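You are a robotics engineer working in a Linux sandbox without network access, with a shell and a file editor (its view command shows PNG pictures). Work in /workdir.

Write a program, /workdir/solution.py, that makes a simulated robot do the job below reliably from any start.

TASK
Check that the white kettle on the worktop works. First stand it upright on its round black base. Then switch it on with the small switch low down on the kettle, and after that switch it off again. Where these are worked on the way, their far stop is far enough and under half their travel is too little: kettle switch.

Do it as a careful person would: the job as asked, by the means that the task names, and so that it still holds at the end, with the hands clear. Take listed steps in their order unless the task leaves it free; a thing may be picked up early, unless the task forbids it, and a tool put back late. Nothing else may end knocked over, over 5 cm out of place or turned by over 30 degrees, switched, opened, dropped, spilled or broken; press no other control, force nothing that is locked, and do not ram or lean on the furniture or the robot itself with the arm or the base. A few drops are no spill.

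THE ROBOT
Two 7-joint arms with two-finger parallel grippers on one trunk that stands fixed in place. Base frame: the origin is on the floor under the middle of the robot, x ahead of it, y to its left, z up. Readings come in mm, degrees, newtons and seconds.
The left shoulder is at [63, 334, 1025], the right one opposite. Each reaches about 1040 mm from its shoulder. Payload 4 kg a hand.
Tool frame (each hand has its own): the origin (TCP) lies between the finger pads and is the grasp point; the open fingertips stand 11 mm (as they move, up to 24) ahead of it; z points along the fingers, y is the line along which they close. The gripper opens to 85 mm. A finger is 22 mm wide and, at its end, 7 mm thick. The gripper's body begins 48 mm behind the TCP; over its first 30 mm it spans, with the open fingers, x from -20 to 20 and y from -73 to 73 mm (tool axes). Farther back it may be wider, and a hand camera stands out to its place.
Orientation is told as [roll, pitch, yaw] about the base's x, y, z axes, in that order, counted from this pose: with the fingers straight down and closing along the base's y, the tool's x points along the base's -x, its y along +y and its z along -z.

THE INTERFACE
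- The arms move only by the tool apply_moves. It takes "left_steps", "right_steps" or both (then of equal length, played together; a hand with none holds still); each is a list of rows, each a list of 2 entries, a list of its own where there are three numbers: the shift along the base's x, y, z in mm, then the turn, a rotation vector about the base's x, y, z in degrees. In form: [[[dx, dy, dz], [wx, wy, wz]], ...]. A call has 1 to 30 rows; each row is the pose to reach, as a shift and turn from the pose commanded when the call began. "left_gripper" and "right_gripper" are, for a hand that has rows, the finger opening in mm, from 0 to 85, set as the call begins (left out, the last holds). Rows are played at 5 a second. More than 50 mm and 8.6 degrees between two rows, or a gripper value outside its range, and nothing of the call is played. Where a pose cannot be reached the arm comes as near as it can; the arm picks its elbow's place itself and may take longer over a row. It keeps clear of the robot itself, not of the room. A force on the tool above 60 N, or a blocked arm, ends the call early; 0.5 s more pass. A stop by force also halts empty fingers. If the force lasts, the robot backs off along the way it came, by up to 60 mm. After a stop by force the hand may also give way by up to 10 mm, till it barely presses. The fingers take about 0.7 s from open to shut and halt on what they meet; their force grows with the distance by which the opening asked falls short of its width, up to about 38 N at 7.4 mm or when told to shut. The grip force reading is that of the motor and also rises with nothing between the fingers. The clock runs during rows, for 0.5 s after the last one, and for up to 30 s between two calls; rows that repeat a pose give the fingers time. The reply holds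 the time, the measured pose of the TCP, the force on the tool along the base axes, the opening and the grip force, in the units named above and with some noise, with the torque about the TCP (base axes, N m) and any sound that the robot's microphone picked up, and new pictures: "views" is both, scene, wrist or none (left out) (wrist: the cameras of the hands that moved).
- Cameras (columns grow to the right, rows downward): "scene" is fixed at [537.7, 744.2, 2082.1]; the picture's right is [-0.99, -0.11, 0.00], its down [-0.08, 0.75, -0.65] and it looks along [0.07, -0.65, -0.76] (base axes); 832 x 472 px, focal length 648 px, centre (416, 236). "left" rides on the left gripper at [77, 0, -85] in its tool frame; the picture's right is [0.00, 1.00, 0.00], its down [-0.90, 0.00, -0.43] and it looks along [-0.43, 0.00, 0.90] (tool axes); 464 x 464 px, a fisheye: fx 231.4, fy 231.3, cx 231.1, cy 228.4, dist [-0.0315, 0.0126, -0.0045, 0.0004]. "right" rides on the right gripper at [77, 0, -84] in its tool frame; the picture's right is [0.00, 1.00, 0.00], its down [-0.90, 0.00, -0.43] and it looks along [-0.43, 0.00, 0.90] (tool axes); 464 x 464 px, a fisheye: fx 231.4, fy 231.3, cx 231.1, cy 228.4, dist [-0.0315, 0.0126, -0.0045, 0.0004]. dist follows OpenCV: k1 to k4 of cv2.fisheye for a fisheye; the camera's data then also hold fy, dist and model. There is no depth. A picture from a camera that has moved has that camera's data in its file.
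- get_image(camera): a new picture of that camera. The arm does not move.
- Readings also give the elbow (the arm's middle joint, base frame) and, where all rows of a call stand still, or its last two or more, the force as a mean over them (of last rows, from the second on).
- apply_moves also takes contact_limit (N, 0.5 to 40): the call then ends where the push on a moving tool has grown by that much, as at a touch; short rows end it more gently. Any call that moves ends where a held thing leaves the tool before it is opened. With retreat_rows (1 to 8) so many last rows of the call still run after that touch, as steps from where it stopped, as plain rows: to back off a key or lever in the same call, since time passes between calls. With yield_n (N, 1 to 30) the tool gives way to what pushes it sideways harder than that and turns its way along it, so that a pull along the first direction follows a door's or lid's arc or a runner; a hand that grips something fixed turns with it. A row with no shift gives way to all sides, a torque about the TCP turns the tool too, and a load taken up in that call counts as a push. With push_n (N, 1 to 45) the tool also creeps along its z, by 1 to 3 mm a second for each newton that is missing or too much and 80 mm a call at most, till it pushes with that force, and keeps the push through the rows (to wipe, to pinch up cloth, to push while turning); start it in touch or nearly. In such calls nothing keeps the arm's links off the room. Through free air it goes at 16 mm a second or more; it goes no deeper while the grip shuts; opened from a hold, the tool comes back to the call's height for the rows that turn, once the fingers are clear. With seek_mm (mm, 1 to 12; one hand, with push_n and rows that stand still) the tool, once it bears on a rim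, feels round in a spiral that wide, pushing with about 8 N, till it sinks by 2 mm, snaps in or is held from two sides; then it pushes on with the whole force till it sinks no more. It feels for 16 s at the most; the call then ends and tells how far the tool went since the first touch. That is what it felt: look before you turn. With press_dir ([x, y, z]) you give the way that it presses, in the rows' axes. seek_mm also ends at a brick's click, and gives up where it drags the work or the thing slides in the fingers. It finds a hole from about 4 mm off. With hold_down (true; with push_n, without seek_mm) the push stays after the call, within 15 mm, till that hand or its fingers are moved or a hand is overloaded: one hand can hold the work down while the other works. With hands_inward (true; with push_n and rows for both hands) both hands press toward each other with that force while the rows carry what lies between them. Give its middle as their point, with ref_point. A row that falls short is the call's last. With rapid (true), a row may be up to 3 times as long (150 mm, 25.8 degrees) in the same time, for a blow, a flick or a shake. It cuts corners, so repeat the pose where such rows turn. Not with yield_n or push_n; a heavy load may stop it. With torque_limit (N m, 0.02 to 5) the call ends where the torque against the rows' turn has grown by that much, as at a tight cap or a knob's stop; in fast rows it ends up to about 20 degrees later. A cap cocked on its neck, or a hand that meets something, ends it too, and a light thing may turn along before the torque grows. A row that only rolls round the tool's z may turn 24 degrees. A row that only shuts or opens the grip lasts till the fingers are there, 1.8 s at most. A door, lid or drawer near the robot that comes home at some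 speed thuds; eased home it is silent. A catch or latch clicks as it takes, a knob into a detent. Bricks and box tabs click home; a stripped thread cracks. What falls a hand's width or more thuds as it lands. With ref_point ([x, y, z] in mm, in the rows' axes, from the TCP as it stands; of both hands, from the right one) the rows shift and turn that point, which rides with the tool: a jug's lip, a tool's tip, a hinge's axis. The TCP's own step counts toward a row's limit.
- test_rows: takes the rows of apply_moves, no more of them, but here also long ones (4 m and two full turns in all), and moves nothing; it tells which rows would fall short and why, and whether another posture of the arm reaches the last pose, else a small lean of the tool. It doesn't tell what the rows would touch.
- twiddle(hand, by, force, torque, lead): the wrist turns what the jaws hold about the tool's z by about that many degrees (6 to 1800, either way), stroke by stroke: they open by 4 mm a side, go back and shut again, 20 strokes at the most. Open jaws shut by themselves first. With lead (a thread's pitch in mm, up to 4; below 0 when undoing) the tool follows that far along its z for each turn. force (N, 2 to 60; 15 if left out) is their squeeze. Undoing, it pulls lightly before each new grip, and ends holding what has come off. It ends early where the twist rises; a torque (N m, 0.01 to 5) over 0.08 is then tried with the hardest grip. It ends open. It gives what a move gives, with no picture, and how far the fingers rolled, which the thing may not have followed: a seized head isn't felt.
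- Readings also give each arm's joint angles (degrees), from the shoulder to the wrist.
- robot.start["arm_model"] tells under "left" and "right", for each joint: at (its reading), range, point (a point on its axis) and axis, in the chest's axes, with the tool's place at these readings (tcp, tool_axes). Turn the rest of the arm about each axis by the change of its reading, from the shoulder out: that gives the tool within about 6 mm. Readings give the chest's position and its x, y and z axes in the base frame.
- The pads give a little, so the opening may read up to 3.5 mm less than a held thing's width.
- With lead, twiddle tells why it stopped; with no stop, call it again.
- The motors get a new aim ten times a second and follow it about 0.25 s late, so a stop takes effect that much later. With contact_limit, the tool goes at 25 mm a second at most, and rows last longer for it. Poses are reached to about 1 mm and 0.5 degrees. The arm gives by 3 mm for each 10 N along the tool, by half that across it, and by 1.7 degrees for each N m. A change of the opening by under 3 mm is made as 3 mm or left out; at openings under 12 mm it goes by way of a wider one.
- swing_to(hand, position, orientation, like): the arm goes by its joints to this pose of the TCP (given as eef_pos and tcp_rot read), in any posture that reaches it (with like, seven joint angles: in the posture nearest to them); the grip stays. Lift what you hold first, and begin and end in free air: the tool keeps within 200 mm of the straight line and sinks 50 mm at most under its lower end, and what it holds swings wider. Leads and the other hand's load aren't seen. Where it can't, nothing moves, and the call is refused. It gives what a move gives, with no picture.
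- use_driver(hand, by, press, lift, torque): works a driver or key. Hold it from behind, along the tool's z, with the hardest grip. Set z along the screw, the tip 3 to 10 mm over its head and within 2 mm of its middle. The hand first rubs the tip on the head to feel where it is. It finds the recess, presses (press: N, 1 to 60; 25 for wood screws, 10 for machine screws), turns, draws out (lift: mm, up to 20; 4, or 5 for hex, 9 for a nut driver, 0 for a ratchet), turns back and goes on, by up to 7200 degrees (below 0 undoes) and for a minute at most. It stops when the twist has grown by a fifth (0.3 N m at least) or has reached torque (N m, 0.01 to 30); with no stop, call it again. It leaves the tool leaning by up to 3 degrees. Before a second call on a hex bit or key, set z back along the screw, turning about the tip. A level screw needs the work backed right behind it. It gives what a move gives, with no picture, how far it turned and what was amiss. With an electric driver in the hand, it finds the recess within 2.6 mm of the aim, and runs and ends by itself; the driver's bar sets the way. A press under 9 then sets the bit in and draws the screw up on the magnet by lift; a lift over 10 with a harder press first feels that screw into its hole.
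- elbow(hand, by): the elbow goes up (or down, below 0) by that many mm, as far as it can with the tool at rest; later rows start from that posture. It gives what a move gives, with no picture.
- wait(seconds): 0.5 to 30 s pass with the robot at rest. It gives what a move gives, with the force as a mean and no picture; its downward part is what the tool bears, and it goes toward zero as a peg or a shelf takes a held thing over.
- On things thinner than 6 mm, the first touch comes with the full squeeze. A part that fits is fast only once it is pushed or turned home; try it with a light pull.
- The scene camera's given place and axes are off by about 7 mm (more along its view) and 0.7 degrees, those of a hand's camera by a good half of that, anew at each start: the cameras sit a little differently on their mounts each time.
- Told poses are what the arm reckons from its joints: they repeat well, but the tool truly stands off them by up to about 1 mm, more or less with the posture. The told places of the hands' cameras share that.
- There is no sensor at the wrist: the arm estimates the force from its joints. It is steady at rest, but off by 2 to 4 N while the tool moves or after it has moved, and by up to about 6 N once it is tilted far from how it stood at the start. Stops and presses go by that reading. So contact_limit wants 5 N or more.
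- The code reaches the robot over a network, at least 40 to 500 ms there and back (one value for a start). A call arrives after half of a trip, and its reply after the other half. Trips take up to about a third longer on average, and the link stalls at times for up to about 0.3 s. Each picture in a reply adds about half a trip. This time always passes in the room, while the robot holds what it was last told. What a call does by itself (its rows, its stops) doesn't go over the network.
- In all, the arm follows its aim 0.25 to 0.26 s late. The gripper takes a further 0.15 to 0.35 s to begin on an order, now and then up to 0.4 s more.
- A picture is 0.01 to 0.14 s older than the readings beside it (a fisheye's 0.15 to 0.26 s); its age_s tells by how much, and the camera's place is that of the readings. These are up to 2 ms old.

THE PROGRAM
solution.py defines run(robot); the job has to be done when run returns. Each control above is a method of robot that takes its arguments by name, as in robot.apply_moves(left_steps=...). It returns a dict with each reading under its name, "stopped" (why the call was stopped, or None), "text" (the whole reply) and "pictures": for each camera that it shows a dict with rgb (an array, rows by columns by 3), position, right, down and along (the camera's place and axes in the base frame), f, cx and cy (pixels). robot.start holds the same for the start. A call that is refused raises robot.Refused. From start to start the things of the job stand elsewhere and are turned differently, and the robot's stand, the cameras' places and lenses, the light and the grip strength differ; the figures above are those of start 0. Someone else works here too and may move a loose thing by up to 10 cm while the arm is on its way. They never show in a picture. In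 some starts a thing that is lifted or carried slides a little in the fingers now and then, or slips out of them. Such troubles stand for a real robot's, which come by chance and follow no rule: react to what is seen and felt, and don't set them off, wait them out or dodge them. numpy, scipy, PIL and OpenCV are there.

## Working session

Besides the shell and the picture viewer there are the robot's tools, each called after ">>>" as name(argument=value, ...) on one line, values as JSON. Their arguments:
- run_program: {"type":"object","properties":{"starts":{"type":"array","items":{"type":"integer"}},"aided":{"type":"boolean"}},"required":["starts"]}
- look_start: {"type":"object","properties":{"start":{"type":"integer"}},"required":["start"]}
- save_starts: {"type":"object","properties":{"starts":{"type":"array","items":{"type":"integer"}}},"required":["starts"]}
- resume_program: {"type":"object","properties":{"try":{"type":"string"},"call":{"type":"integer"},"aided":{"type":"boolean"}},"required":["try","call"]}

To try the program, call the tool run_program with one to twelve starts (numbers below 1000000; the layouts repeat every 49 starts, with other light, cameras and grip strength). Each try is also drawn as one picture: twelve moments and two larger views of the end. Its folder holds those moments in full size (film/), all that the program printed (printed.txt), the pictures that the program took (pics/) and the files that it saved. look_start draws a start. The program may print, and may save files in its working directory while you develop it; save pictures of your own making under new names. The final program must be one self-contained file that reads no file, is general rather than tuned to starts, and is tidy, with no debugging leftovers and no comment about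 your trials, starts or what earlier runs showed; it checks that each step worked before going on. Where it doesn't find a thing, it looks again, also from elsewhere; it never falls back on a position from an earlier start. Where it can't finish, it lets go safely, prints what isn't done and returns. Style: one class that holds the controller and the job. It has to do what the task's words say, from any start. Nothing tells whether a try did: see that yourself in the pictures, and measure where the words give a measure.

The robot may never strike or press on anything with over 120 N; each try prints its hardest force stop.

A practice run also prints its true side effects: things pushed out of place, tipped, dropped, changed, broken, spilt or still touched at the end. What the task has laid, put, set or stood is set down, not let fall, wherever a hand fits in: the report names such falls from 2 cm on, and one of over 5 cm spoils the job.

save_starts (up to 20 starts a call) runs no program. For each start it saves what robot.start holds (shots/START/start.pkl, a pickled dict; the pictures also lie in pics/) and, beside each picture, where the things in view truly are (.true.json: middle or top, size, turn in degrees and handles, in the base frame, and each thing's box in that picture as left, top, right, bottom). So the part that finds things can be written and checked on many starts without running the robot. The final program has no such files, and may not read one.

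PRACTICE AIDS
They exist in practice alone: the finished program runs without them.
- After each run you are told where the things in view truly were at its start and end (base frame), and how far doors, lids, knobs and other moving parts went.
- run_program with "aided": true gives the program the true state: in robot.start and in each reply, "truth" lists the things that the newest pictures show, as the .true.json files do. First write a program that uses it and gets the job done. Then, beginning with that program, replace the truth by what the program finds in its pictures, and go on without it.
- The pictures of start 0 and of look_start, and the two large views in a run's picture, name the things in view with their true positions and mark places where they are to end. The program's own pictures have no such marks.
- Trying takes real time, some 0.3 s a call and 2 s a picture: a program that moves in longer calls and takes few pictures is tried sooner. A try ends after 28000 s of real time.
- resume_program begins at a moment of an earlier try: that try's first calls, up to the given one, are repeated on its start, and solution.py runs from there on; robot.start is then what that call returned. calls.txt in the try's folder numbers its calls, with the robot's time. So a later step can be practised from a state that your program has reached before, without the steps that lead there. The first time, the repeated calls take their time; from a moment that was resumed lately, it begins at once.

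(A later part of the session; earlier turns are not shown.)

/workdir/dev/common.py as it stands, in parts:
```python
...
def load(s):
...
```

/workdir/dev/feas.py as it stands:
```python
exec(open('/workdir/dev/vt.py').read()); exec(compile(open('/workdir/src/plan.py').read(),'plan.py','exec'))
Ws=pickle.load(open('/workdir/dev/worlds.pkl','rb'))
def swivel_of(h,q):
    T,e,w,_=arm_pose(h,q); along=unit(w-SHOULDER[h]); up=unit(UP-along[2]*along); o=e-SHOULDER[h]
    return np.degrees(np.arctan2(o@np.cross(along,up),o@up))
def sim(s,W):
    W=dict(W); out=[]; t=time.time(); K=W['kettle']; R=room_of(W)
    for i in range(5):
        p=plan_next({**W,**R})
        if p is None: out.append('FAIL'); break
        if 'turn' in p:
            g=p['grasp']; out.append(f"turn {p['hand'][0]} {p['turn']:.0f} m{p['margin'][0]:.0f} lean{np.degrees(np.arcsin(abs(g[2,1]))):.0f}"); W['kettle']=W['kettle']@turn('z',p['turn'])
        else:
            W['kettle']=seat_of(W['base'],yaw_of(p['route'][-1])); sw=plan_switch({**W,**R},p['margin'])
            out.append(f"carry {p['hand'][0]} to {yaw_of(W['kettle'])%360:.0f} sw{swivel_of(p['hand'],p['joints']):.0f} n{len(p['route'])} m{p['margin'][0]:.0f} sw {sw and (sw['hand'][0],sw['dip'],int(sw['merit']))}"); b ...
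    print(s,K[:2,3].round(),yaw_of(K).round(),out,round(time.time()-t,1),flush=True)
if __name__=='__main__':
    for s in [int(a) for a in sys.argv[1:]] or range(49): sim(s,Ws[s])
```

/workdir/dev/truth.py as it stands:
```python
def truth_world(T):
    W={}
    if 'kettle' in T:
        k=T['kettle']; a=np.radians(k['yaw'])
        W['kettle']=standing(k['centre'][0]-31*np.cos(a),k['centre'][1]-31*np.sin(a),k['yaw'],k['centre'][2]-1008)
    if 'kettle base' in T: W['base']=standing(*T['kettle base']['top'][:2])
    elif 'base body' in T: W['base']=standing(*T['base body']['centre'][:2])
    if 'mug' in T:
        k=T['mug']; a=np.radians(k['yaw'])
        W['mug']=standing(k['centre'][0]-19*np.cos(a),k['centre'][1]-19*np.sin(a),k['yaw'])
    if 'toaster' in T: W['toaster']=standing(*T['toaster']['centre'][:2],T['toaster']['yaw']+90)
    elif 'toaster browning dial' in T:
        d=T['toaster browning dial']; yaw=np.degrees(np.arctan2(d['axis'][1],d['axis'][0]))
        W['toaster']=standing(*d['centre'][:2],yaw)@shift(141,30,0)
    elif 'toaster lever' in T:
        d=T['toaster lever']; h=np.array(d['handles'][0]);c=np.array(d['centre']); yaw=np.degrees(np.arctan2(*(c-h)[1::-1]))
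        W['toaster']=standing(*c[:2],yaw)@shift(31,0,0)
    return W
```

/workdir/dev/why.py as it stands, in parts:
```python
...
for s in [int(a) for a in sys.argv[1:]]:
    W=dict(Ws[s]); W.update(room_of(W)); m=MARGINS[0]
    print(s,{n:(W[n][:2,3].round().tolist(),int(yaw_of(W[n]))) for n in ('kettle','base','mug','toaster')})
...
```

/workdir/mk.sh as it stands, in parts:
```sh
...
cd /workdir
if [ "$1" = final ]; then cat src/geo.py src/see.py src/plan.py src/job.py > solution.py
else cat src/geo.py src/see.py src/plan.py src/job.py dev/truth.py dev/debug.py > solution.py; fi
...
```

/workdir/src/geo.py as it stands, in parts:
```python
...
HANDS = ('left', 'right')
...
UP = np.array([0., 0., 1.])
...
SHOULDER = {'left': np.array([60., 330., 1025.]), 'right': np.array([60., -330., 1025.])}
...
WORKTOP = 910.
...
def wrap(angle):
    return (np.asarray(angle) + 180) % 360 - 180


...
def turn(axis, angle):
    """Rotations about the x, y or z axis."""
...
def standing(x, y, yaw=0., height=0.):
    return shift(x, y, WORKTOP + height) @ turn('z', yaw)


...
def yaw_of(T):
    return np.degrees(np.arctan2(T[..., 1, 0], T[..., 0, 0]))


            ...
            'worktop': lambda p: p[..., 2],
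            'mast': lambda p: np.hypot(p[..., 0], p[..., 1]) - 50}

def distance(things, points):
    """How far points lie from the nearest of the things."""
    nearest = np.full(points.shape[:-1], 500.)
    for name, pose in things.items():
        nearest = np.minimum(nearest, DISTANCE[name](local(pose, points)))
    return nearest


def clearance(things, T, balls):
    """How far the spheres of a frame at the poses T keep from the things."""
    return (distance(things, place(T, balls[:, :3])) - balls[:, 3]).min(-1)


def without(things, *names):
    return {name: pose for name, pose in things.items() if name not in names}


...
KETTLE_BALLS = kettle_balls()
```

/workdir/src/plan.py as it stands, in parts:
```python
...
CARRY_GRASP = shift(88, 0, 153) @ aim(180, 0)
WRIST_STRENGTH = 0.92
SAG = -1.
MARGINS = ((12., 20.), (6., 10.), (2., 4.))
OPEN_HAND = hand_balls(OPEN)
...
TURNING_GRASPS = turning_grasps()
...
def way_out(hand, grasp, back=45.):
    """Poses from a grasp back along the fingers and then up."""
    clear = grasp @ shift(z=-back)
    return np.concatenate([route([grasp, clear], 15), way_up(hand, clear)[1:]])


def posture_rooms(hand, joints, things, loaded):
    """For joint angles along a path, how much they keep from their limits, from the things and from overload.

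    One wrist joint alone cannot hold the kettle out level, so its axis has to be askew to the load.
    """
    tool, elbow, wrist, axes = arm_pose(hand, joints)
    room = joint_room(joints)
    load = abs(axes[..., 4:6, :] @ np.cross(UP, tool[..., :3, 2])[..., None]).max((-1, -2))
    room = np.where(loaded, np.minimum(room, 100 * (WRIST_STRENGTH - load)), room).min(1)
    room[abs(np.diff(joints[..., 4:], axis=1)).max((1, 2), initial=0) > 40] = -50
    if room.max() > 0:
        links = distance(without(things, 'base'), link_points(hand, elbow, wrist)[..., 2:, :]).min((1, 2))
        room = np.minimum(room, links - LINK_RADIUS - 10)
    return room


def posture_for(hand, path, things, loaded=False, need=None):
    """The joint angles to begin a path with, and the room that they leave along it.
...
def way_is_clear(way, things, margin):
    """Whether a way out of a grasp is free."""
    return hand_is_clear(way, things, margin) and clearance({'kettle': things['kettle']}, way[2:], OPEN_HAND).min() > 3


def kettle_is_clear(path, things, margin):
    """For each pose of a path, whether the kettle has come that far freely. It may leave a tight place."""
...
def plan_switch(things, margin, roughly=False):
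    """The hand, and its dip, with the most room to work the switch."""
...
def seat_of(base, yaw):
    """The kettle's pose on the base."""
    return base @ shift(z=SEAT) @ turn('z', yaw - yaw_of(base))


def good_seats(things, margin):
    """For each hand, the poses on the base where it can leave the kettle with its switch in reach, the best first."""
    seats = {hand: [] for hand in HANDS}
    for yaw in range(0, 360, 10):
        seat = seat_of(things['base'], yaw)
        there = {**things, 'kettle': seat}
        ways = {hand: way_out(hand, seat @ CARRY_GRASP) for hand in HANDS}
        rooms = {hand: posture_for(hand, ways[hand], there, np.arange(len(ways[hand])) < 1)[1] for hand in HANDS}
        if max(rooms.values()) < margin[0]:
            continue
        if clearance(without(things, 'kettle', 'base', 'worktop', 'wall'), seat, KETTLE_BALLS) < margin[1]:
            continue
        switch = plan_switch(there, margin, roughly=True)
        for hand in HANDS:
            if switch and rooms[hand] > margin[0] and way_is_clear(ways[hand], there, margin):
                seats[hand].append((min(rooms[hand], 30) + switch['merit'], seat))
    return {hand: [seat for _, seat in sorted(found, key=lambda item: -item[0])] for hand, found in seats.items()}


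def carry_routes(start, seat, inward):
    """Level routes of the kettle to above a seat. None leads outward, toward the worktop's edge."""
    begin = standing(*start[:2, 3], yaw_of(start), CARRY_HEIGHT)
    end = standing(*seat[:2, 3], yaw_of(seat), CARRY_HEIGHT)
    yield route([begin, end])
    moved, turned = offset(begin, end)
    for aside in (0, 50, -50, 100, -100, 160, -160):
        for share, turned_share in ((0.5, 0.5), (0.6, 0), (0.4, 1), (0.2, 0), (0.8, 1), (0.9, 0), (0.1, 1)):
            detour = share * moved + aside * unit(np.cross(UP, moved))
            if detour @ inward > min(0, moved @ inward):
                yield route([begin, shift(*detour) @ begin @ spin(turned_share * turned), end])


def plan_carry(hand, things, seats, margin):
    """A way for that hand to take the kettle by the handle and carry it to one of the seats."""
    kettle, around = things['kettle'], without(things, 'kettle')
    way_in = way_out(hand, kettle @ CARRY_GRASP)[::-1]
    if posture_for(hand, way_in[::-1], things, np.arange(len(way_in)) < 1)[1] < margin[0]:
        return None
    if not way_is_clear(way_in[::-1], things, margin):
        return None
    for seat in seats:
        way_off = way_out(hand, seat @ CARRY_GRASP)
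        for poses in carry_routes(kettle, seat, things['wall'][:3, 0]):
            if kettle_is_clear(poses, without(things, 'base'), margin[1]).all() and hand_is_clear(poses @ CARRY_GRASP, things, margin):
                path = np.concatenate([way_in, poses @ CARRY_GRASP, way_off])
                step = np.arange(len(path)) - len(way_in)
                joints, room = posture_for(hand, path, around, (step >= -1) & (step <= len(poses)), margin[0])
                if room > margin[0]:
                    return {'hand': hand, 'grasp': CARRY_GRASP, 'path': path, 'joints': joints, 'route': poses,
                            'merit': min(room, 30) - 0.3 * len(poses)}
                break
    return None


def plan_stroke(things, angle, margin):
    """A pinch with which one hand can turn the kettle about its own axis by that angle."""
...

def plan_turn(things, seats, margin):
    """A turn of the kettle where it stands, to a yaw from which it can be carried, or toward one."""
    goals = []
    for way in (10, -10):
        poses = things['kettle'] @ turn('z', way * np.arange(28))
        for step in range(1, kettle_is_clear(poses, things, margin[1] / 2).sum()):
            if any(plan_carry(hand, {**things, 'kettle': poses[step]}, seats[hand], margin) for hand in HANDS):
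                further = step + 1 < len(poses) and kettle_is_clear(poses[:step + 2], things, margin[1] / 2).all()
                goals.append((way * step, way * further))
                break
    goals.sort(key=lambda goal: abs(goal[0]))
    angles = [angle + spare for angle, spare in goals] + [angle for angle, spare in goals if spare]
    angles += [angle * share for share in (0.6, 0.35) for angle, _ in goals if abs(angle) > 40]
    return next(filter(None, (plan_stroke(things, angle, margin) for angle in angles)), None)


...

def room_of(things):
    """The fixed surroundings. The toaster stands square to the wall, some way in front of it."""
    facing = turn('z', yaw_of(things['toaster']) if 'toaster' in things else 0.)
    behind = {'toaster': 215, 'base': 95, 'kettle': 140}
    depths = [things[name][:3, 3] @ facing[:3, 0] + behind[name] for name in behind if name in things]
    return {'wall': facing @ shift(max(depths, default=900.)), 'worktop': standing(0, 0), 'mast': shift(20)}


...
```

View /workdir/runs/012_start9/film.png

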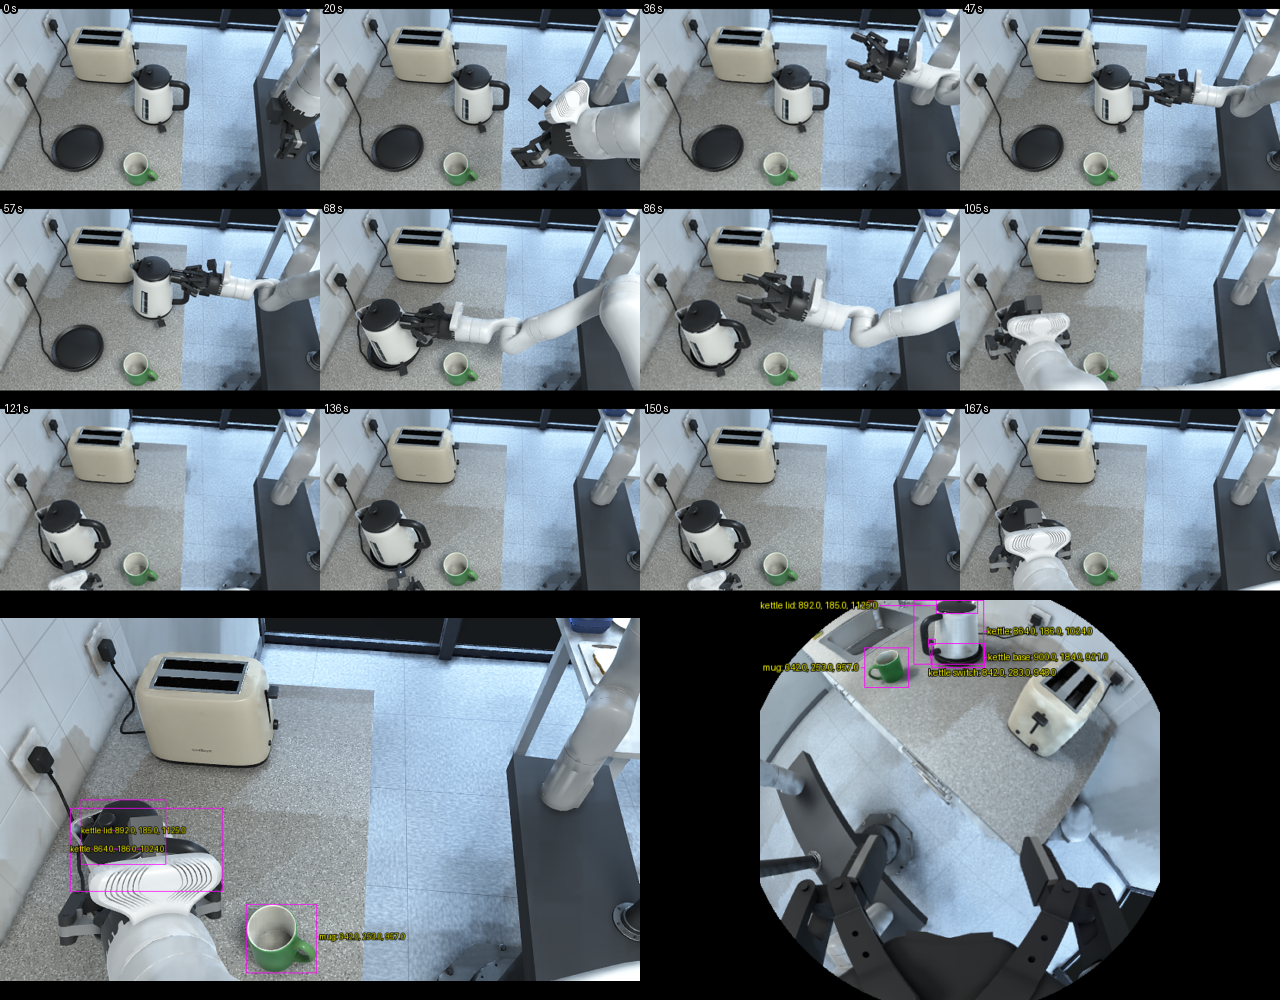

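```bash
cd /workdir; python3 - <<'E'
import re
p=open('src/plan.py').read()
p=p.replace("100 * (WRIST_STRENGTH - load)","200 * (WRIST_STRENGTH - load)")
p=p.replace("MARGINS = ((12., 20.), (6., 10.), (2., 4.))","MARGINS = ((12., 20.), (7., 12.), (4., 7.), (1., 3.))")
a=p.index("def plan_turn(");b=p.index("def room_of(")
p=p[:a]+'''def turn_toward(things, suits, margin):
    """A turn of the kettle where it stands, to a yaw that suits, or toward one."""
    goals = []
    for way in (5, -5):
        poses = things['kettle'] @ turn('z', way * np.arange(56))
        steps = []
        for step in range(1, kettle_is_clear(poses, things, margin[1] / 2).sum()):
            if suits({**things, 'kettle': poses[step]}):
                steps.append(step)
            if steps and (len(steps) == 3 or steps[-1] < step):
                goals.append(way * steps[len(steps) // 2])
                break
        else:
            goals += [way * step for step in steps[:1]]
    goals.sort(key=abs)
    angles = goals + [angle * share for share in (0.6, 0.35) for angle in goals if abs(angle) > 40]
    return next(filter(None, (plan_stroke(things, angle, margin) for angle in angles)), None)


def best_carry(things, seats, margin):
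    carries = filter(None, (plan_carry(hand, things, seats[hand], margin) for hand in HANDS))
    return max(carries, key=lambda plan: plan['merit'], default=None)


def plan_next(things):
    """The next thing to do to bring the kettle to its base: a carry, or else a turn."""
    seats = {}
    for margin, less in zip(MARGINS, MARGINS[1:]):
        for level in (margin, less):
            if level not in seats:
                seats[level] = good_seats(things, level)
                plan = best_carry(things, seats[level], level)
                if plan:
                    plan['margin'] = level
                    return plan
        plan = turn_toward(things, lambda turned: best_carry(turned, seats[margin], margin), margin)
        if plan:
            plan['margin'] = margin
            return plan
    return None


'''+p[b:]
open('src/plan.py','w').write(p)
g=open('src/geo.py').read()
g=g.replace("np.hypot(p[..., 0], p[..., 1]) - 50}","np.hypot(p[..., 0], p[..., 1]) - 30}")
open('src/geo.py','w').write(g)
E
cat > dev/par.sh <<'E'
#!/bin/sh
# run a script on even and odd layouts side by side
export OMP_NUM_THREADS=1 OPENBLAS_NUM_THREADS=1
python3 $1 $(seq 0 2 48) > /tmp/par0.txt 2>&1 &
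python3 $1 $(seq 1 2 48) > /tmp/par1.txt 2>&1
wait; cat /tmp/par0.txt /tmp/par1.txt | sort -n
E
chmod +x dev/par.sh; time dev/par.sh dev/feas.py
```

```text
0 [ 554. -189.] -79.0 ['turn r -105 m7 lean0', "carry l to 200 sw-20 n23 m7 sw ('l', 46, 55)"] 2.9
1 [597. -69.] 2.0 ['turn r 155 m7 lean15', "carry r to 190 sw0 n17 m7 sw ('l', 46, 55)"] 2.7
2 [760.   2.] 44.0 ['turn l 95 m7 lean45', "carry l to 170 sw20 n15 m7 sw ('l', 46, 44)"] 2.2
3 [ 507. -201.] -79.0 ['turn r -165 m7 lean0', "carry l to 190 sw-40 n23 m7 sw ('l', 46, 55)"] 3.0
4 [778. -25.] 171.0 ["carry l to 200 sw-20 n12 m12 sw ('l', 46, 49)"] 0.4
5 [636. -24.] -80.0 ['turn r -80 m12 lean0', "carry l to 200 sw-0 n16 m12 sw ('l', 46, 55)"] 1.4
6 [640. -86.] -101.0 ['FAIL'] 2.7
7 [ 530. -246.] -75.0 ['turn r -140 m12 lean0', "carry l to 180 sw-20 n21 m12 sw ('l', 46, 53)"] 1.5
8 [615. -49.] -96.0 ['turn r -60 m7 lean0', "carry l to 180 sw0 n11 m7 sw ('l', 53, 32)"] 2.9
9 [653. -34.] 177.0 ["carry l to 180 sw-20 n15 m7 sw ('l', 46, 50)"] 0.6
10 [600.   7.] 138.0 ['turn l 20 m7 lean0', "carry r to 180 sw0 n13 m7 sw ('l', 46, 55)"] 2.1
11 [ 506. -240.] 68.0 ['turn l 55 m7 lean0', "carry l to 190 sw-20 n25 m7 sw ('l', 46, 48)"] 2.9
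12 [658. -54.] -89.0 ['turn r -70 m12 lean0', "carry l to 190 sw-0 n13 m12 sw ('l', 46, 55)"] 1.4
13 [578.  26.] -66.0 ['turn r -20 m4 lean0', "carry r to 220 sw-0 n14 m4 sw ('l', 53, 32)"] 3.5
14 [486. 333.] 51.0 ['FAIL'] 2.4
15 [598.   6.] 162.0 ["carry r to 190 sw0 n17 m7 sw ('l', 46, 55)"] 0.6
16 [638.  28.] -55.0 ['turn l -140 m12 lean45', "carry r to 190 sw0 n13 m12 sw ('l', 53, 34)"] 2.0
17 [ 722. -109.] 88.0 ['FAIL'] 2.0
18 [643.  51.] -159.0 ["carry l to 200 sw-0 n19 m12 sw ('l', 46, 55)"] 0.4
19 [760.  79.] 144.0 ['turn l 10 m12 lean0', "carry l to 190 sw-40 n8 m12 sw ('l', 46, 46)"] 1.3
20 [ 553. -126.] 14.0 ['FAIL'] 2.9
21 [ 699. -140.] 2.0 ['turn r 81 m12 lean15', 'turn l 55 m12 lean0', "carry l to 180 sw-40 n13 m12 sw ('l', 46, 46)"] 2.7
22 [706. -16.] 172.0 ["carry l to 190 sw-20 n14 m7 sw ('l', 46, 55)"] 0.6
23 [ 617. -114.] 109.0 ['FAIL'] 1.8
24 [751. -68.] 171.0 ["carry l to 200 sw-20 n14 m12 sw ('l', 46, 50)"] 0.4
25 [ 645. -109.] 2.0 ['turn r 130 m12 lean15', "carry l to 190 sw-40 n16 m12 sw ('l', 46, 49)"] 1.3
26 [717.  15.] -101.0 ['turn r -95 m7 lean0', "carry l to 170 sw-40 n13 m7 sw ('l', 46, 31)"] 2.8
27 [ 563. -142.] 82.0 ['turn l 40 m7 lean0', "carry l to 200 sw-40 n20 m7 sw ('l', 46, 50)"] 2.3
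28 [702.  25.] -94.0 ['turn r -45 m12 lean0', "carry r to 190 sw40 n13 m12 sw ('l', 46, 55)"] 1.4
29 [625. -72.] -114.0 ['turn r -50 m12 lean0', "carry l to 200 sw-0 n17 m12 sw ('l', 46, 47)"] 1.3
30 [800.  -6.] 4.0 ['FAIL'] 4.2
31 [530.  32.] 29.0 ['turn l -120 m7 lean0', "carry r to 230 sw0 n23 m7 sw ('l', 46, 55)"] 3.5
32 [651. -24.] 148.0 ['turn l 50 m12 lean0', "carry l to 190 sw0 n14 m12 sw ('l', 46, 35)"] 1.2
33 [616.   3.] 98.0 ['turn l 100 m12 lean0', "carry l to 190 sw-0 n15 m12 sw ('l', 53, 27)"] 1.2
34 [619. -35.] -142.0 ['FAIL'] 1.7
35 [ 556. -103.] 13.0 ['FAIL'] 2.6
36 [ 672. -122.] 157.0 ['FAIL'] 2.0
37 [762.  36.] -34.0 ['turn r -69 m12 lean45', 'turn r -45 m12 lean0', "carry r to 190 sw40 n9 m12 sw ('l', 46, 45)"] 2.5
38 [569. -33.] -81.0 ["carry r to 220 sw60 n20 m1 sw ('l', 46, 44)"] 2.1
39 [520.  32.] -55.0 ['turn r -40 m4 lean0', "carry r to 220 sw0 n20 m4 sw ('l', 46, 43)"] 3.3
40 [ 517. -172.] -11.0 ['turn r 130 m4 lean0', "carry l to 170 sw-40 n15 m4 sw ('l', 46, 45)"] 4.4
41 [595. -89.] -4.0 ['turn r -150 m7 lean30', "carry l to 200 sw0 n17 m7 sw ('l', 46, 47)"] 2.6
42 [542. -33.] -11.0 ['turn l -90 m4 lean0', "carry r to 220 sw-0 n20 m4 sw ('l', 46, 39)"] 3.8
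43 [599. 476.] 29.0 ['FAIL'] 1.8
44 [567.  -4.] 6.0 ['FAIL'] 2.4
45 [598. -83.] 168.0 ["carry l to 170 sw-20 n13 m7 sw ('l', 46, 52)"] 0.8
46 [ 561. -122.] 5.0 ['turn r 120 m4 lean0', "carry l to 180 sw-40 n15 m4 sw ('l', 46, 51)"] 4.1
47 [613.  68.] -79.0 ['FAIL'] 2.3
48 [ 677. -120.] 152.0 ["carry l to 190 sw-20 n18 m12 sw ('l', 46, 33)"] 0.4
real	0m54.050s
user	1m41.581s
sys	0m1.741s
```

```bash
cd /workdir; sed -i 's/m=MARGINS\[0\]/m=MARGINS[int(os.environ.get("M",0))]/; 1i import os' dev/why.py; M=1 python3 dev/why.py 6 14 17 20 23 34 35 36 43 44 47
```

```text
6 {'kettle': ([640.0, -86.0], -101), 'base': ([876.0, -105.0], 0), 'mug': ([698.0, 146.0], 154), 'toaster': ([855.0, -355.0], -5)}
        70  80  90 100 110 120 130 140 150 160 170 180 190 200 210 220 230 240 250 260 270 280 290
K l      j   c   c   c  10  11   9   j   j   8  12   9  21  16   8   j   .   .   .   .   .   .   .
K r      .   .   .   .   .  w0  10   l  10   8  w0  w0   j   .   .   j  w0  w0  41  42   c   l   j
B l      .   .   .   .  37  28  18  30  46  47  38  43  45   9   .   .   .   .   .   .   .   .   .
B r      .   .   .   .   .   .   .  w4  45  41  34  31  31  31   c   c   c   l   l   .   .   .   .
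sw       .   .   .   .   .   .   .   .   .   .   .   .   .   . l49 l55 l55 l55 r50 r37   .   .   .
14 {'kettle': ([486.0, 333.0], 51), 'base': ([658.0, 789.0], 0), 'mug': ([338.0, 582.0], -154), 'toaster': ([840.0, 405.0], 45)}
        70  80  90 100 110 120 130 140 150 160 170 180 190 200 210 220 230 240 250 260 270 280 290
K l      .   j  w2  10   c   c   c  w0   .   .   .   .   .   .   .   l   l   l   l   l   l   j   j
K r      .   .   .   .   .   .   .   .   .   .   j   l   l   l  10  19  20  19   9  21  20  46  32
B l      .   .   .   .   .   .   .   .  w0  16  54  25  20  15  10  11  17  19  17  44   l   l   .
B r      .   .   .   .   .   .   .   .   .   .   .   .   .   .   .   .   .   .   .   .   .   .   .
sw       .   .   .   .   .   .   .   .   .   .   .   .   .   . l33 l55 l55 l55 l51 l41 l27 l30 l43
17 {'kettle': ([722.0, -109.0], 88), 'base': ([978.0, -95.0], 0), 'mug': ([655.0, 104.0], 156), 'toaster': ([832.0, -395.0], -4)}
        70  80  90 100 110 120 130 140 150 160 170 180 190 200 210 220 230 240 250 260 270 280 290
K l      .   j   c   c   c   c  27  21  20  25  23  21  30  12  w0   .   .   .   .   .   .   .   .
K r      .   .   .   .   .   j   8  25  25  12   9  w4   j   j   j  w6   8  30   c   l   l   .   .
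B l      .   .   .   .   .  12  41  12  10  20  51  41  14   .   .   .   .   .   .   .   .   .   .
B r      .   .   .   .   .   .   .   .  11  20  45  38  51  52   c   l   l   l   .   .   .   .   .
sw       .   .   .   .   .   .   .   .   .   .   .   .   .   . l12 l31 r55 r55 r55 r54   .   .   .
20 {'kettle': ([553.0, -126.0], 13), 'base': ([876.0, 52.0], 0), 'mug': ([613.0, 218.0], 164), 'toaster': ([860.0, -250.0], 5)}
        70  80  90 100 110 120 130 140 150 160 170 180 190 200 210 220 230 240 250 260 270 280 290
K l      7   l   l  w5  w6  w4   j   j   j  w4   l   l   l   l   l   .   .   .   .   .   .   .   .
K r      .   .   .   .   j   l   l   l   l   l   l   .   .   .   .   .   j  w0  15  42  25   7  w2
B l      .   .   .   .  21  58  34  30  17  27  35  29  33  53  35   .   .   .   .   .   .   .   .
B r      .   .   .   .   .   .   .   .   .  27  52  41  33  41  41  42   c   l   l   .   .   .   .
sw       .   .   .   .   .   .   .   .   .   . l39 l54 l35   .   .   . l45 l55 l55 l55 r49 r45   .
23 {'kettle': ([617.0, -114.0], 109), 'base': ([990.0, -76.0], 0), 'mug': ([697.0, 131.0], 153), 'toaster': ([855.0, -375.0], -5)}
        70  80  90 100 110 120 130 140 150 160 170 180 190 200 210 220 230 240 250 260 270 280 290
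K l     w1   c   c  33  10   8   9   j   7  w6  12  13   8  11  w3   .   .   .   .   .   .   .   .
K r      .   .   .   .   j  w2   9   l   7  w1  w0   j   .   .   .   j  w0  w0  39  38   c  w4   j
B l      .   .   .   .   .   .  33  11  11  36  51  42  17   .   .   .   .   .   .   .   .   .   .
B r      .   .   .   .   .   .   .   .   .  36  47  39  55  55   c   l   l   .   .   .   .   .   .
sw       .   .   .   .   .   .   .   .   .   .   .   .   .   .   . l40 r54 r55 r55 r55   .   .   .
34 {'kettle': ([619.0, -35.0], -142), 'base': ([1004.0, -44.0], 0), 'mug': ([672.0, 163.0], 154), 'toaster': ([834.0, -340.0], -5)}
        70  80  90 100 110 120 130 140 150 160 170 180 190 200 210 220 230 240 250 260 270 280 290
K l     w0   c   c   c  w4  w5   j   j   j   j  w3  w3  15  14   9   l   .   .   .   .   .   .   .
K r      .   .   .   .   .   .   l   l   8  12  w1  w0   j   j   .   j   j  w0  21  45   c   l   l
B l      .   .   .   .   .   .  32  12  10  21  55  45  24   .   .   .   .   .   .   .   .   .   .
B r      .   .   .   .   .   .   .   .   .  21  47  50  61  45   l   l   l   .   .   .   .   .   .
sw       .   .   .   .   .   .   .   .   .   .   .   .   .   .   . l33 l47 r55 r55 r50   .   .   .
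35 {'kettle': ([556.0, -103.0], 13), 'base': ([918.0, 132.0], 0), 'mug': ([636.0, 188.0], 162), 'toaster': ([872.0, -285.0], 2)}
        70  80  90 100 110 120 130 140 150 160 170 180 190 200 210 220 230 240 250 260 270 280 290
K l      c   c  26  w6  w3  w1   j   j   j  w1   l   l   l   l   l   j   .   .   .   .   .   .   .
K r      .   .   .   .   j   l   l   l   l   l   l   j   .   .   .   .   j  w0   9  40  27   8  w1
B l      .   .   .   .   .  39  56  37  33  27   c  41  40  45  49  w2   .   .   .   .   .   .   .
B r      .   .   .   .   .   .   .   .   .   .   c  42  51  59  55  49  23   l   l   .   .   .   .
sw       .   .   .   .   .   .   .   .   .   .   . l43 l55 l48   .   .   .   . l40 l50 r55 r55 r34
36 {'kettle': ([672.0, -122.0], 157), 'base': ([941.0, -114.0], 0), 'mug': ([683.0, 141.0], 158), 'toaster': ([881.0, -349.0], -1)}
        70  80  90 100 110 120 130 140 150 160 170 180 190 200 210 220 230 240 250 260 270 280 290
K l      .  w1   c   c  16  17  19  14  15  16  20  20  25  14  w0   .   .   .   .   .   .   .   .
K r      .   .   .   .   .  w1  13  15  13  w4  w1   j   j   j   j  w0  w0  17  45   c   c  w0   .
B l      .   .   .   .   .  34  11  11  32  61  50  47  23   .   .   .   .   .   .   .   .   .   .
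B r      .   .   .   .   .   .   .   .  32  53  43  47  42   c   c   c   l   l   .   .   .   .   .
sw       .   .   .   .   .   .   .   .   .   .   .   .   . l21 l42 l55 l55 r55 r46   .   .   .   .
43 {'kettle': ([599.0, 476.0], 29), 'base': ([853.0, 227.0], 0), 'mug': ([735.0, 650.0], 119), 'toaster': ([586.0, 148.0], -40)}
        70  80  90 100 110 120 130 140 150 160 170 180 190 200 210 220 230 240 250 260 270 280 290
K l      .   .   .   j  w0   7  27  42  10  w0   j   .   .   .   .   j  w0   l   l   l   l   l   j
K r      .   .   .   .   .   .   .   .   .   .   .   .   .  13  40   c   c   l   l   l   l   .   .
B l      .   .   .   .  w0  33  53  23  26   c   l   l   l   l   l   c   c   .   .   .   .   .   .
B r      .   .   .   .   .   .   .   .   .   .   .   l   l   l   l   c   c   l   l   .   .   .   .
sw       .   .   .   .   .   .   .   .   .   .   . l52 l55 l55 l44   .   .   .   .   .   .   .   .
44 {'kettle': ([567.0, -4.0], 6), 'base': ([847.0, 238.0], 0), 'mug': ([611.0, 292.0], 166), 'toaster': ([875.0, -165.0], 5)}
        70  80  90 100 110 120 130 140 150 160 170 180 190 200 210 220 230 240 250 260 270 280 290
K l     w6   c   c  31  w0  w0   j   .   .   .   j   l   l   l   l   l   l   .   .   .   .   .   .
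K r      .   .   .   .   .   .   l   l   l   l   l   l   j   .   .   .   j  w0  w0  37  44  15  w6
B l      .   .   .   .  w0  26  54  23  25   c   c   c  22  26  31  53  14   .   .   .   .   .   .
B r      .   .   .   .   .   .   .   .   .   .   .   c  53  43  57  56  41  15   l   .   .   .   .
sw       .   .   .   .   .   .   .   .   .   .   . l55 l45   .   .   .   .   .   . l41 l52 l55 r55
47 {'kettle': ([613.0, 68.0], -79), 'base': ([793.0, 311.0], 0), 'mug': ([629.0, 263.0], 163), 'toaster': ([870.0, -205.0], 5)}
        70  80  90 100 110 120 130 140 150 160 170 180 190 200 210 220 230 240 250 260 270 280 290
K l      j   c   c   c   c  w0  w0   j   .   .   j  w0  w0   9   8   l   8   j   .   .   .   .   .
K r      .   .   .   .   .   .   .  w2   8  14  11  w5   7  w1   j   j   j  w6  w5  44  47   c   l
B l      .   .   .   .  w1  17  52  23  16  12  11   c   c   c   c  26  43   8  w1   .   .   .   .
B r      .   .   .   .   .   .   .   .   .   .   .   c   c   c   c  56  58  53  35   l   .   .   .
sw       .   .   .   .   .   .   .   .   .   . l41 l54 l55 l52 l38   .   .   .   .   .   .   .   .
```

```bash
cd /workdir; python3 - <<'E'
p=open('src/plan.py').read()
a=p.index("def good_seats(");b=p.index("def carry_routes(")
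p=p[:a]+'''def places_for(things, poses, margin):
    """For each hand, those of the poses at which it can leave the kettle, with the room that it has there."""
    places = {hand: [] for hand in HANDS}
    for pose in poses[clearance(without(things, 'kettle', 'base', 'worktop', 'wall'), poses, KETTLE_BALLS) > margin[1]]:
        there = {**things, 'kettle': pose}
        for hand in HANDS:
            way = way_out(hand, pose @ CARRY_GRASP)
            room = posture_for(hand, way, there, np.arange(len(way)) < 1)[1]
            if room > margin[0] and way_is_clear(way, there, margin):
                places[hand].append((min(room, 30), pose))
    return places


def goals_for(things, margin):
    """Where to carry the kettle, by hand and with the best first, in three lists.

    These are the seats with the switch in reach, the seats where it takes a turn to reach it, and places on the way.
    """
    yaws = np.arange(0, 360, 10)
    seats = seat_of(things['base'], yaws)
    switches = [plan_switch({**things, 'kettle': seat}, margin, roughly=True) for seat in seats]
    merits = np.array([switch['merit'] if switch else -99 for switch in switches])

    def ranked(places, merit):
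        rated = {hand: [(room + merit(pose), pose) for room, pose in places[hand]] for hand in HANDS}
        return {hand: [pose for value, pose in sorted(rated[hand], key=lambda item: -item[0]) if value > 0] for hand in HANDS}

    places = places_for(things, seats, margin)
    yield ranked(places, lambda seat: merits[abs(wrap(yaws - yaw_of(seat))).argmin()])
    yield ranked(places, lambda seat: max(merits - 0.3 * abs(wrap(yaws - yaw_of(seat)))))
    start, end = things['kettle'][:3, 3], things['base'][:3, 3]
    spots = [start + share * (end - start) + aside * things['wall'][:3, 0] for share in (0.2, 0.35, 0.5) for aside in (0, 60, 120)]
    spots = [spot for spot in spots if distance(without(things, 'kettle', 'worktop'), spot + 10 * UP) > 140]
    poses = np.array([standing(*spot[:2], yaw) for spot in spots for yaw in yaws]).reshape(-1, 4, 4)
    yield ranked(places_for(things, poses, margin), lambda pose: np.linalg.norm(pose[:3, 3] - start) - 60)


'''+p[b:]
p=p.replace("""                            'merit': min(room, 30) - 0.3 * len(poses)}
                break
""","""                            'merit': min(room, 30) - 0.3 * len(poses)}
""")
a=p.index("def plan_next(");b=p.index("def room_of(")
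p=p[:a]+'''def plan_next(things):
    """The next thing to do to bring the kettle to its base: a carry, or else a turn."""
    sources = {margin: goals_for(things, margin) for margin in MARGINS}
    goals = {margin: [] for margin in MARGINS}
    def get(margin, kind):
        while len(goals[margin]) <= kind:
            goals[margin].append(next(sources[margin]))
        return goals[margin][kind]
    for kind, level in ((0, 0), (0, 1), (1, 0), (1, 1), (0, 2), (1, 2), (2, 0), (2, 1), (2, 2)):
        margin, less = MARGINS[level:level + 2]
        plan = (best_carry(things, get(margin, kind), margin) or best_carry(things, get(less, kind), less)
                or turn_toward(things, lambda turned: best_carry(turned, get(margin, kind), margin), margin))
        if plan:
            plan['margin'] = margin; plan['kind'] = kind
            return plan
    return None


def plan_seated(things):
    for margin, less in zip(MARGINS, MARGINS[1:]):
        plan = (plan_switch(things, margin) or plan_switch(things, less)
                or turn_toward(things, lambda turned: plan_switch(turned, margin, roughly=True), margin))
        if plan:
            plan['margin'] = margin
            return plan
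    return None


'''+p[b:]
open('src/plan.py','w').write(p)
f=open('dev/feas.py').read()
a=f.index('def sim(');b=f.index("if __name__")
f=f[:a]+'''def sim(s,W):
    W=dict(W); out=[]; t=time.time(); K=W['kettle']; R=room_of(W); rng=np.random.default_rng(s)
    for i in range(7):
        seated=W['kettle'][2,3]>WORKTOP+10
        p=(plan_seated if seated else plan_next)({**W,**R})
        if p is None: out.append('FAIL'); break
        tag=f"m{p['margin'][0]:.0f}"+(f"k{p['kind']}" if 'kind' in p else '')
        if 'turn' in p:
            g=p['grasp']; out.append(f"turn {p['hand'][0]} {p['turn']:.0f} {tag} lean{np.degrees(np.arcsin(abs(g[2,1]))):.0f}"); W['kettle']=W['kettle']@turn('z',p['turn']+rng.normal()*1.)
        elif 'route' in p:
            E=p['route'][-1]; on=np.linalg.norm((E-W['base'])[:2,3])<5
            W['kettle']=seat_of(W['base'],yaw_of(E)) if on else standing(*E[:2,3],yaw_of(E))
            out.append(f"carry {p['hand'][0]} {yaw_of(p['route'][0])%360:.0f}>{yaw_of(W['kettle'])%360:.0f}{'' if on else ' PARK'} sw{swivel_of(p['hand'],p['joints']):.0f} n{len(p['route'])} {tag}")
        else: out.append(f"sw {p['hand'][0]} {p['dip']} {tag}"); break
    else: out.append('LOOP')
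    print(s,K[:2,3].round(),' | '.join(out),round(time.time()-t,1),flush=True)
'''+f[b:]
open('dev/feas.py','w').write(f)
E
time dev/par.sh dev/feas.py
```

```text
0 [ 554. -189.] turn r -105 m7k0 lean0 | carry l 176>200 sw-20 n23 m12k0 | sw l 46 m12 11.0
1 [597. -69.] turn r 155 m7k0 lean15 | carry r 157>190 sw0 n17 m12k0 | sw l 46 m12 6.1
2 [760.   2.] turn l 95 m7k0 lean45 | carry l 139>170 sw20 n15 m12k0 | sw l 46 m12 4.1
3 [ 507. -201.] turn r -165 m7k0 lean0 | carry l 118>190 sw-40 n23 m7k0 | sw l 46 m12 13.9
4 [778. -25.] carry l 171>200 sw-20 n12 m12k0 | sw l 46 m12 0.7
5 [636. -24.] turn r -80 m12k0 lean0 | carry l 199>200 sw-0 n16 m12k0 | sw l 46 m12 3.1
6 [640. -86.] turn r -60 m12k1 lean0 | carry l 200>190 sw0 n11 m12k1 | turn r 20 m12 lean0 | sw l 46 m12 9.6
7 [ 530. -246.] turn r -140 m12k0 lean0 | carry l 145>180 sw-20 n21 m12k0 | sw l 46 m12 4.3
8 [615. -49.] turn r -60 m7k0 lean0 | carry l 202>180 sw0 n11 m12k0 | sw l 53 m12 7.0
9 [653. -34.] carry l 177>180 sw-20 n15 m12k0 | sw l 46 m12 1.2
10 [600.   7.] turn l 20 m7k0 lean0 | carry r 157>180 sw0 n13 m12k0 | sw l 46 m12 5.5
11 [ 506. -240.] turn l 55 m7k0 lean0 | carry l 123>190 sw-20 n25 m12k0 | sw l 46 m12 13.9
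12 [658. -54.] turn r -70 m12k0 lean0 | carry l 201>190 sw-0 n13 m12k0 | sw l 46 m12 3.1
13 [578.  26.] turn r -20 m4k0 lean0 | carry r 276>220 sw-0 n14 m7k0 | sw l 53 m12 16.0
14 [486. 333.] turn l 50 m7k1 lean0 | carry l 102>180 sw-40 n21 m12k1 | turn l 35 m12 lean0 | sw l 46 m12 13.8
15 [598.   6.] carry r 162>190 sw0 n17 m12k0 | sw l 46 m12 1.3
16 [638.  28.] turn l -140 m12k0 lean45 | carry r 164>190 sw-0 n13 m12k0 | sw l 53 m12 3.4
17 [ 722. -109.] turn l 50 m12k1 lean0 | carry l 139>180 sw-40 n12 m12k1 | turn r 15 m12 lean0 | sw l 46 m12 9.4
18 [643.  51.] carry l 201>200 sw-0 n19 m12k0 | sw l 46 m12 0.7
19 [760.  79.] turn l 10 m12k0 lean0 | carry l 154>190 sw-40 n8 m12k0 | sw l 46 m12 2.5
20 [ 553. -126.] turn r 85 m7k1 lean0 | carry l 99>140 sw0 n16 m12k1 | turn l 35 m12 lean0 | sw l 46 m12 36.1
21 [ 699. -140.] turn r 81 m12k0 lean15 | turn l 55 m12k0 lean0 | carry l 140>180 sw-40 n13 m12k0 | sw l 46 m12 5.8
22 [706. -16.] carry l 172>190 sw-20 n14 m12k0 | sw l 46 m12 1.3
23 [ 617. -114.] carry l 109>130 sw20 n16 m12k1 | turn l 57 m12 lean0 | turn r 40 m12 lean0 | sw r 46 m12 3.9
24 [751. -68.] carry l 171>200 sw-20 n14 m12k0 | sw l 46 m12 0.7
25 [ 645. -109.] turn r 130 m12k0 lean15 | carry l 132>190 sw-40 n16 m12k0 | sw l 46 m12 3.4
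26 [717.  15.] turn r -95 m7k0 lean0 | carry l 162>170 sw-40 n13 m12k0 | sw l 46 m12 5.2
27 [ 563. -142.] turn l 40 m7k0 lean0 | carry l 123>200 sw-40 n20 m12k0 | sw l 46 m12 6.5
28 [702.  25.] turn r -45 m12k0 lean0 | carry r 220>190 sw40 n13 m12k0 | sw l 46 m12 4.7
29 [625. -72.] turn r -50 m12k0 lean0 | carry l 196>200 sw-0 n17 m12k0 | sw l 46 m12 5.9
30 [800.  -6.] FAIL 20.7
31 [530.  32.] turn l -125 m7k0 lean0 | carry r 264>230 sw-0 n24 m12k0 | sw l 46 m12 6.4
32 [651. -24.] turn l 50 m12k0 lean0 | carry l 199>190 sw0 n14 m12k0 | sw l 46 m12 3.0
33 [616.   3.] turn l 100 m12k0 lean0 | carry l 198>190 sw-0 n15 m12k0 | sw l 53 m12 2.9
34 [619. -35.] turn r -20 m12k1 lean0 | carry l 198>180 sw0 n17 m12k1 | turn r 45 m12 lean0 | sw l 46 m12 6.5
35 [ 556. -103.] turn r 85 m12k1 lean0 | carry l 97>130 sw-60 n19 m12k1 | turn l 55 m12 lean0 | sw l 46 m12 22.0
36 [ 672. -122.] carry l 157>180 sw-20 n12 m12k1 | turn r 30 m12 lean0 | sw l 53 m12 3.4
37 [762.  36.] turn r -69 m12k0 lean45 | turn r -45 m12k0 lean0 | carry r 212>190 sw40 n9 m12k0 | sw l 46 m12 6.7
38 [569. -33.] carry r 279>230 sw20 n21 m7k0 | turn r -10 m12 lean0 | sw l 46 m12 5.4
39 [520.  32.] turn r -40 m4k0 lean0 | carry r 265>220 sw-0 n20 m7k0 | sw l 46 m12 15.0
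40 [ 517. -172.] turn r 100 m7k1 lean0 | carry l 88>120 sw0 n15 m12k1 | turn l 50 m12 lean0 | sw l 46 m12 32.3
41 [595. -89.] turn r -150 m7k0 lean30 | carry l 205>200 sw-0 n17 m7k0 | sw l 46 m12 6.8
42 [542. -33.] turn l -90 m4k0 lean0 | carry r 259>220 sw0 n20 m7k0 | sw l 53 m12 24.9
43 [599. 476.] turn l 105 m12k1 lean15 | carry l 134>130 sw-40 n16 m12k1 | turn l 50 m12 lean0 | sw l 46 m12 9.4
44 [567.  -4.] turn l -90 m12k1 lean0 | carry r 277>240 sw20 n17 m12k1 | turn l 30 m12 lean45 | sw l 46 m12 13.4
45 [598. -83.] carry l 168>170 sw-20 n13 m12k0 | sw l 46 m12 1.4
46 [ 561. -122.] turn r -100 m7k1 lean0 | carry r 264>230 sw60 n15 m12k1 | turn r 35 m12 lean30 | sw r 46 m12 20.8
47 [613.  68.] turn r -40 m7k1 lean0 | carry r 240>230 sw-20 n17 m7k1 | turn l -15 m4 lean0 | sw l 46 m7 9.3
48 [ 677. -120.] carry l 152>190 sw-20 n18 m12k0 | sw l 46 m12 1.2
real	3m59.154s
user	6m49.451s
sys	0m2.909s
```

```bash
cd /workdir; cat > /tmp/a.py <<'E'
exec(open('/workdir/dev/vt.py').read()); exec(compile(open('/workdir/src/plan.py').read(),'plan.py','exec'))
np.set_printoptions(suppress=True,precision=0,linewidth=200)
Ws=pickle.load(open('/workdir/dev/worlds.pkl','rb'))
W=dict(Ws[30]); W.update(room_of(W)); print(len(TURNING_GRASPS), W['wall'][:3,3])
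G=TURNING_GRASPS
def desc(g): return f"r{g[0,3]:.0f} z{g[:3,2].round(2)}"
for h in HANDS:
  for dy in (0,-20,20):
    T=W['kettle']@turn('z',dy)@G
    span=np.linalg.norm(T[:,:3,3]-309.5*T[:,:3,2]-SHOULDER[h],axis=1)
    for i in np.argsort(span)[:4]:
        way=way_out(h,T[i]); print(h,dy,int(span[i]),'r',G[i][0,3],(G[i][:3,2]*100),'room',posture_for(h,way,without(W,'kettle'))[1].round(),{n:int(clearance({n:W[n]},way,OPEN_HAND).min()) for n in ('mug','toaster','wall','base')})
for y in range(-120,130,20): print(y,{n:int(clearance({n:W[n]},W['kettle']@turn('z',y),KETTLE_BALLS)) for n in ('mug','toaster','wall','base')})
E
python3 /tmp/a.py
```

```text
525 [1103.   96.    0.]
left 0 764 r 96.0 [ 17. -98.  -0.] room -5.0 {'mug': 85, 'toaster': 119, 'wall': 123, 'base': 104}
left 0 768 r 88.0 [ 17. -95. -25.] room -5.0 {'mug': 136, 'toaster': 116, 'wall': 131, 'base': 157}
left 0 769 r 104.0 [ 50. -43. -75.] room -5.0 {'mug': 213, 'toaster': 101, 'wall': 157, 'base': 235}
left 0 776 r 96.0 [ 34. -66. -66.] room -5.0 {'mug': 194, 'toaster': 104, 'wall': 144, 'base': 220}
left -20 809 r 104.0 [ 50. -43. -75.] room -5.0 {'mug': 240, 'toaster': 67, 'wall': 142, 'base': 254}
left -20 821 r 104.0 [ 50. -22. -84.] room -5.0 {'mug': 257, 'toaster': 66, 'wall': 153, 'base': 270}
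left -20 841 r 104.0 [ 50.  22. -84.] room -5.0 {'mug': 278, 'toaster': 51, 'wall': 176, 'base': 285}
left -20 843 r 96.0 [ 34. -66. -66.] room -5.0 {'mug': 229, 'toaster': 73, 'wall': 122, 'base': 234}
left 20 659 r 96.0 [ 17. -98.  -0.] room 22.0 {'mug': 30, 'toaster': 152, 'wall': 170, 'base': 110}
left 20 669 r 88.0 [ 17. -95. -25.] room 43.0 {'mug': 102, 'toaster': 146, 'wall': 175, 'base': 157}
left 20 697 r 88.0 [   0. -100.   -0.] room 31.0 {'mug': 47, 'toaster': 149, 'wall': 156, 'base': 103}
left 20 697 r 88.0 [   0. -100.   -0.] room 31.0 {'mug': 46, 'toaster': 149, 'wall': 195, 'base': 124}
right 0 781 r 104.0 [ 50.  43. -75.] room -5.0 {'mug': 277, 'toaster': 52, 'wall': 160, 'base': 258}
right 0 800 r 96.0 [ 34.  66. -66.] room -5.0 {'mug': 274, 'toaster': 29, 'wall': 147, 'base': 266}
right 0 805 r 104.0 [ 50.  22. -84.] room -5.0 {'mug': 268, 'toaster': 71, 'wall': 159, 'base': 254}
right 0 806 r 96.0 [17. 98.  0.] room -5.0 {'mug': 274, 'toaster': -68, 'wall': 127, 'base': 258}
right -20 699 r 96.0 [17. 98.  0.] room -31.0 {'mug': 300, 'toaster': -68, 'wall': 175, 'base': 287}
right -20 707 r 88.0 [ 17.  95. -25.] room 21.0 {'mug': 298, 'toaster': -27, 'wall': 181, 'base': 292}
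right -20 735 r 88.0 [ 17.  85. -49.] room -5.0 {'mug': 298, 'toaster': -10, 'wall': 176, 'base': 299}
right -20 737 r 96.0 [ 34.  66. -66.] room -5.0 {'mug': 303, 'toaster': 18, 'wall': 183, 'base': 293}
right 20 823 r 104.0 [ 50. -43. -75.] room -5.0 {'mug': 189, 'toaster': 140, 'wall': 183, 'base': 222}
right 20 824 r 104.0 [ 50.  43. -75.] room -5.0 {'mug': 242, 'toaster': 72, 'wall': 143, 'base': 234}
right 20 825 r 104.0 [ 50. -22. -84.] room -5.0 {'mug': 210, 'toaster': 129, 'wall': 173, 'base': 223}
right 20 826 r 104.0 [ 50.  22. -84.] room -5.0 {'mug': 239, 'toaster': 94, 'wall': 152, 'base': 229}
-120 {'mug': 163, 'toaster': 39, 'wall': 233, 'base': 197}
-100 {'mug': 164, 'toaster': 7, 'wall': 233, 'base': 198}
-80 {'mug': 164, 'toaster': 6, 'wall': 233, 'base': 198}
-60 {'mug': 164, 'toaster': 20, 'wall': 232, 'base': 198}
-40 {'mug': 163, 'toaster': 16, 'wall': 203, 'base': 197}
-20 {'mug': 163, 'toaster': 16, 'wall': 180, 'base': 197}
0 {'mug': 163, 'toaster': 27, 'wall': 172, 'base': 197}
20 {'mug': 163, 'toaster': 52, 'wall': 179, 'base': 195}
40 {'mug': 163, 'toaster': 65, 'wall': 188, 'base': 163}
60 {'mug': 163, 'toaster': 65, 'wall': 183, 'base': 146}
80 {'mug': 134, 'toaster': 63, 'wall': 187, 'base': 151}
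100 {'mug': 108, 'toaster': 63, 'wall': 205, 'base': 160}
120 {'mug': 105, 'toaster': 65, 'wall': 232, 'base': 148}
```

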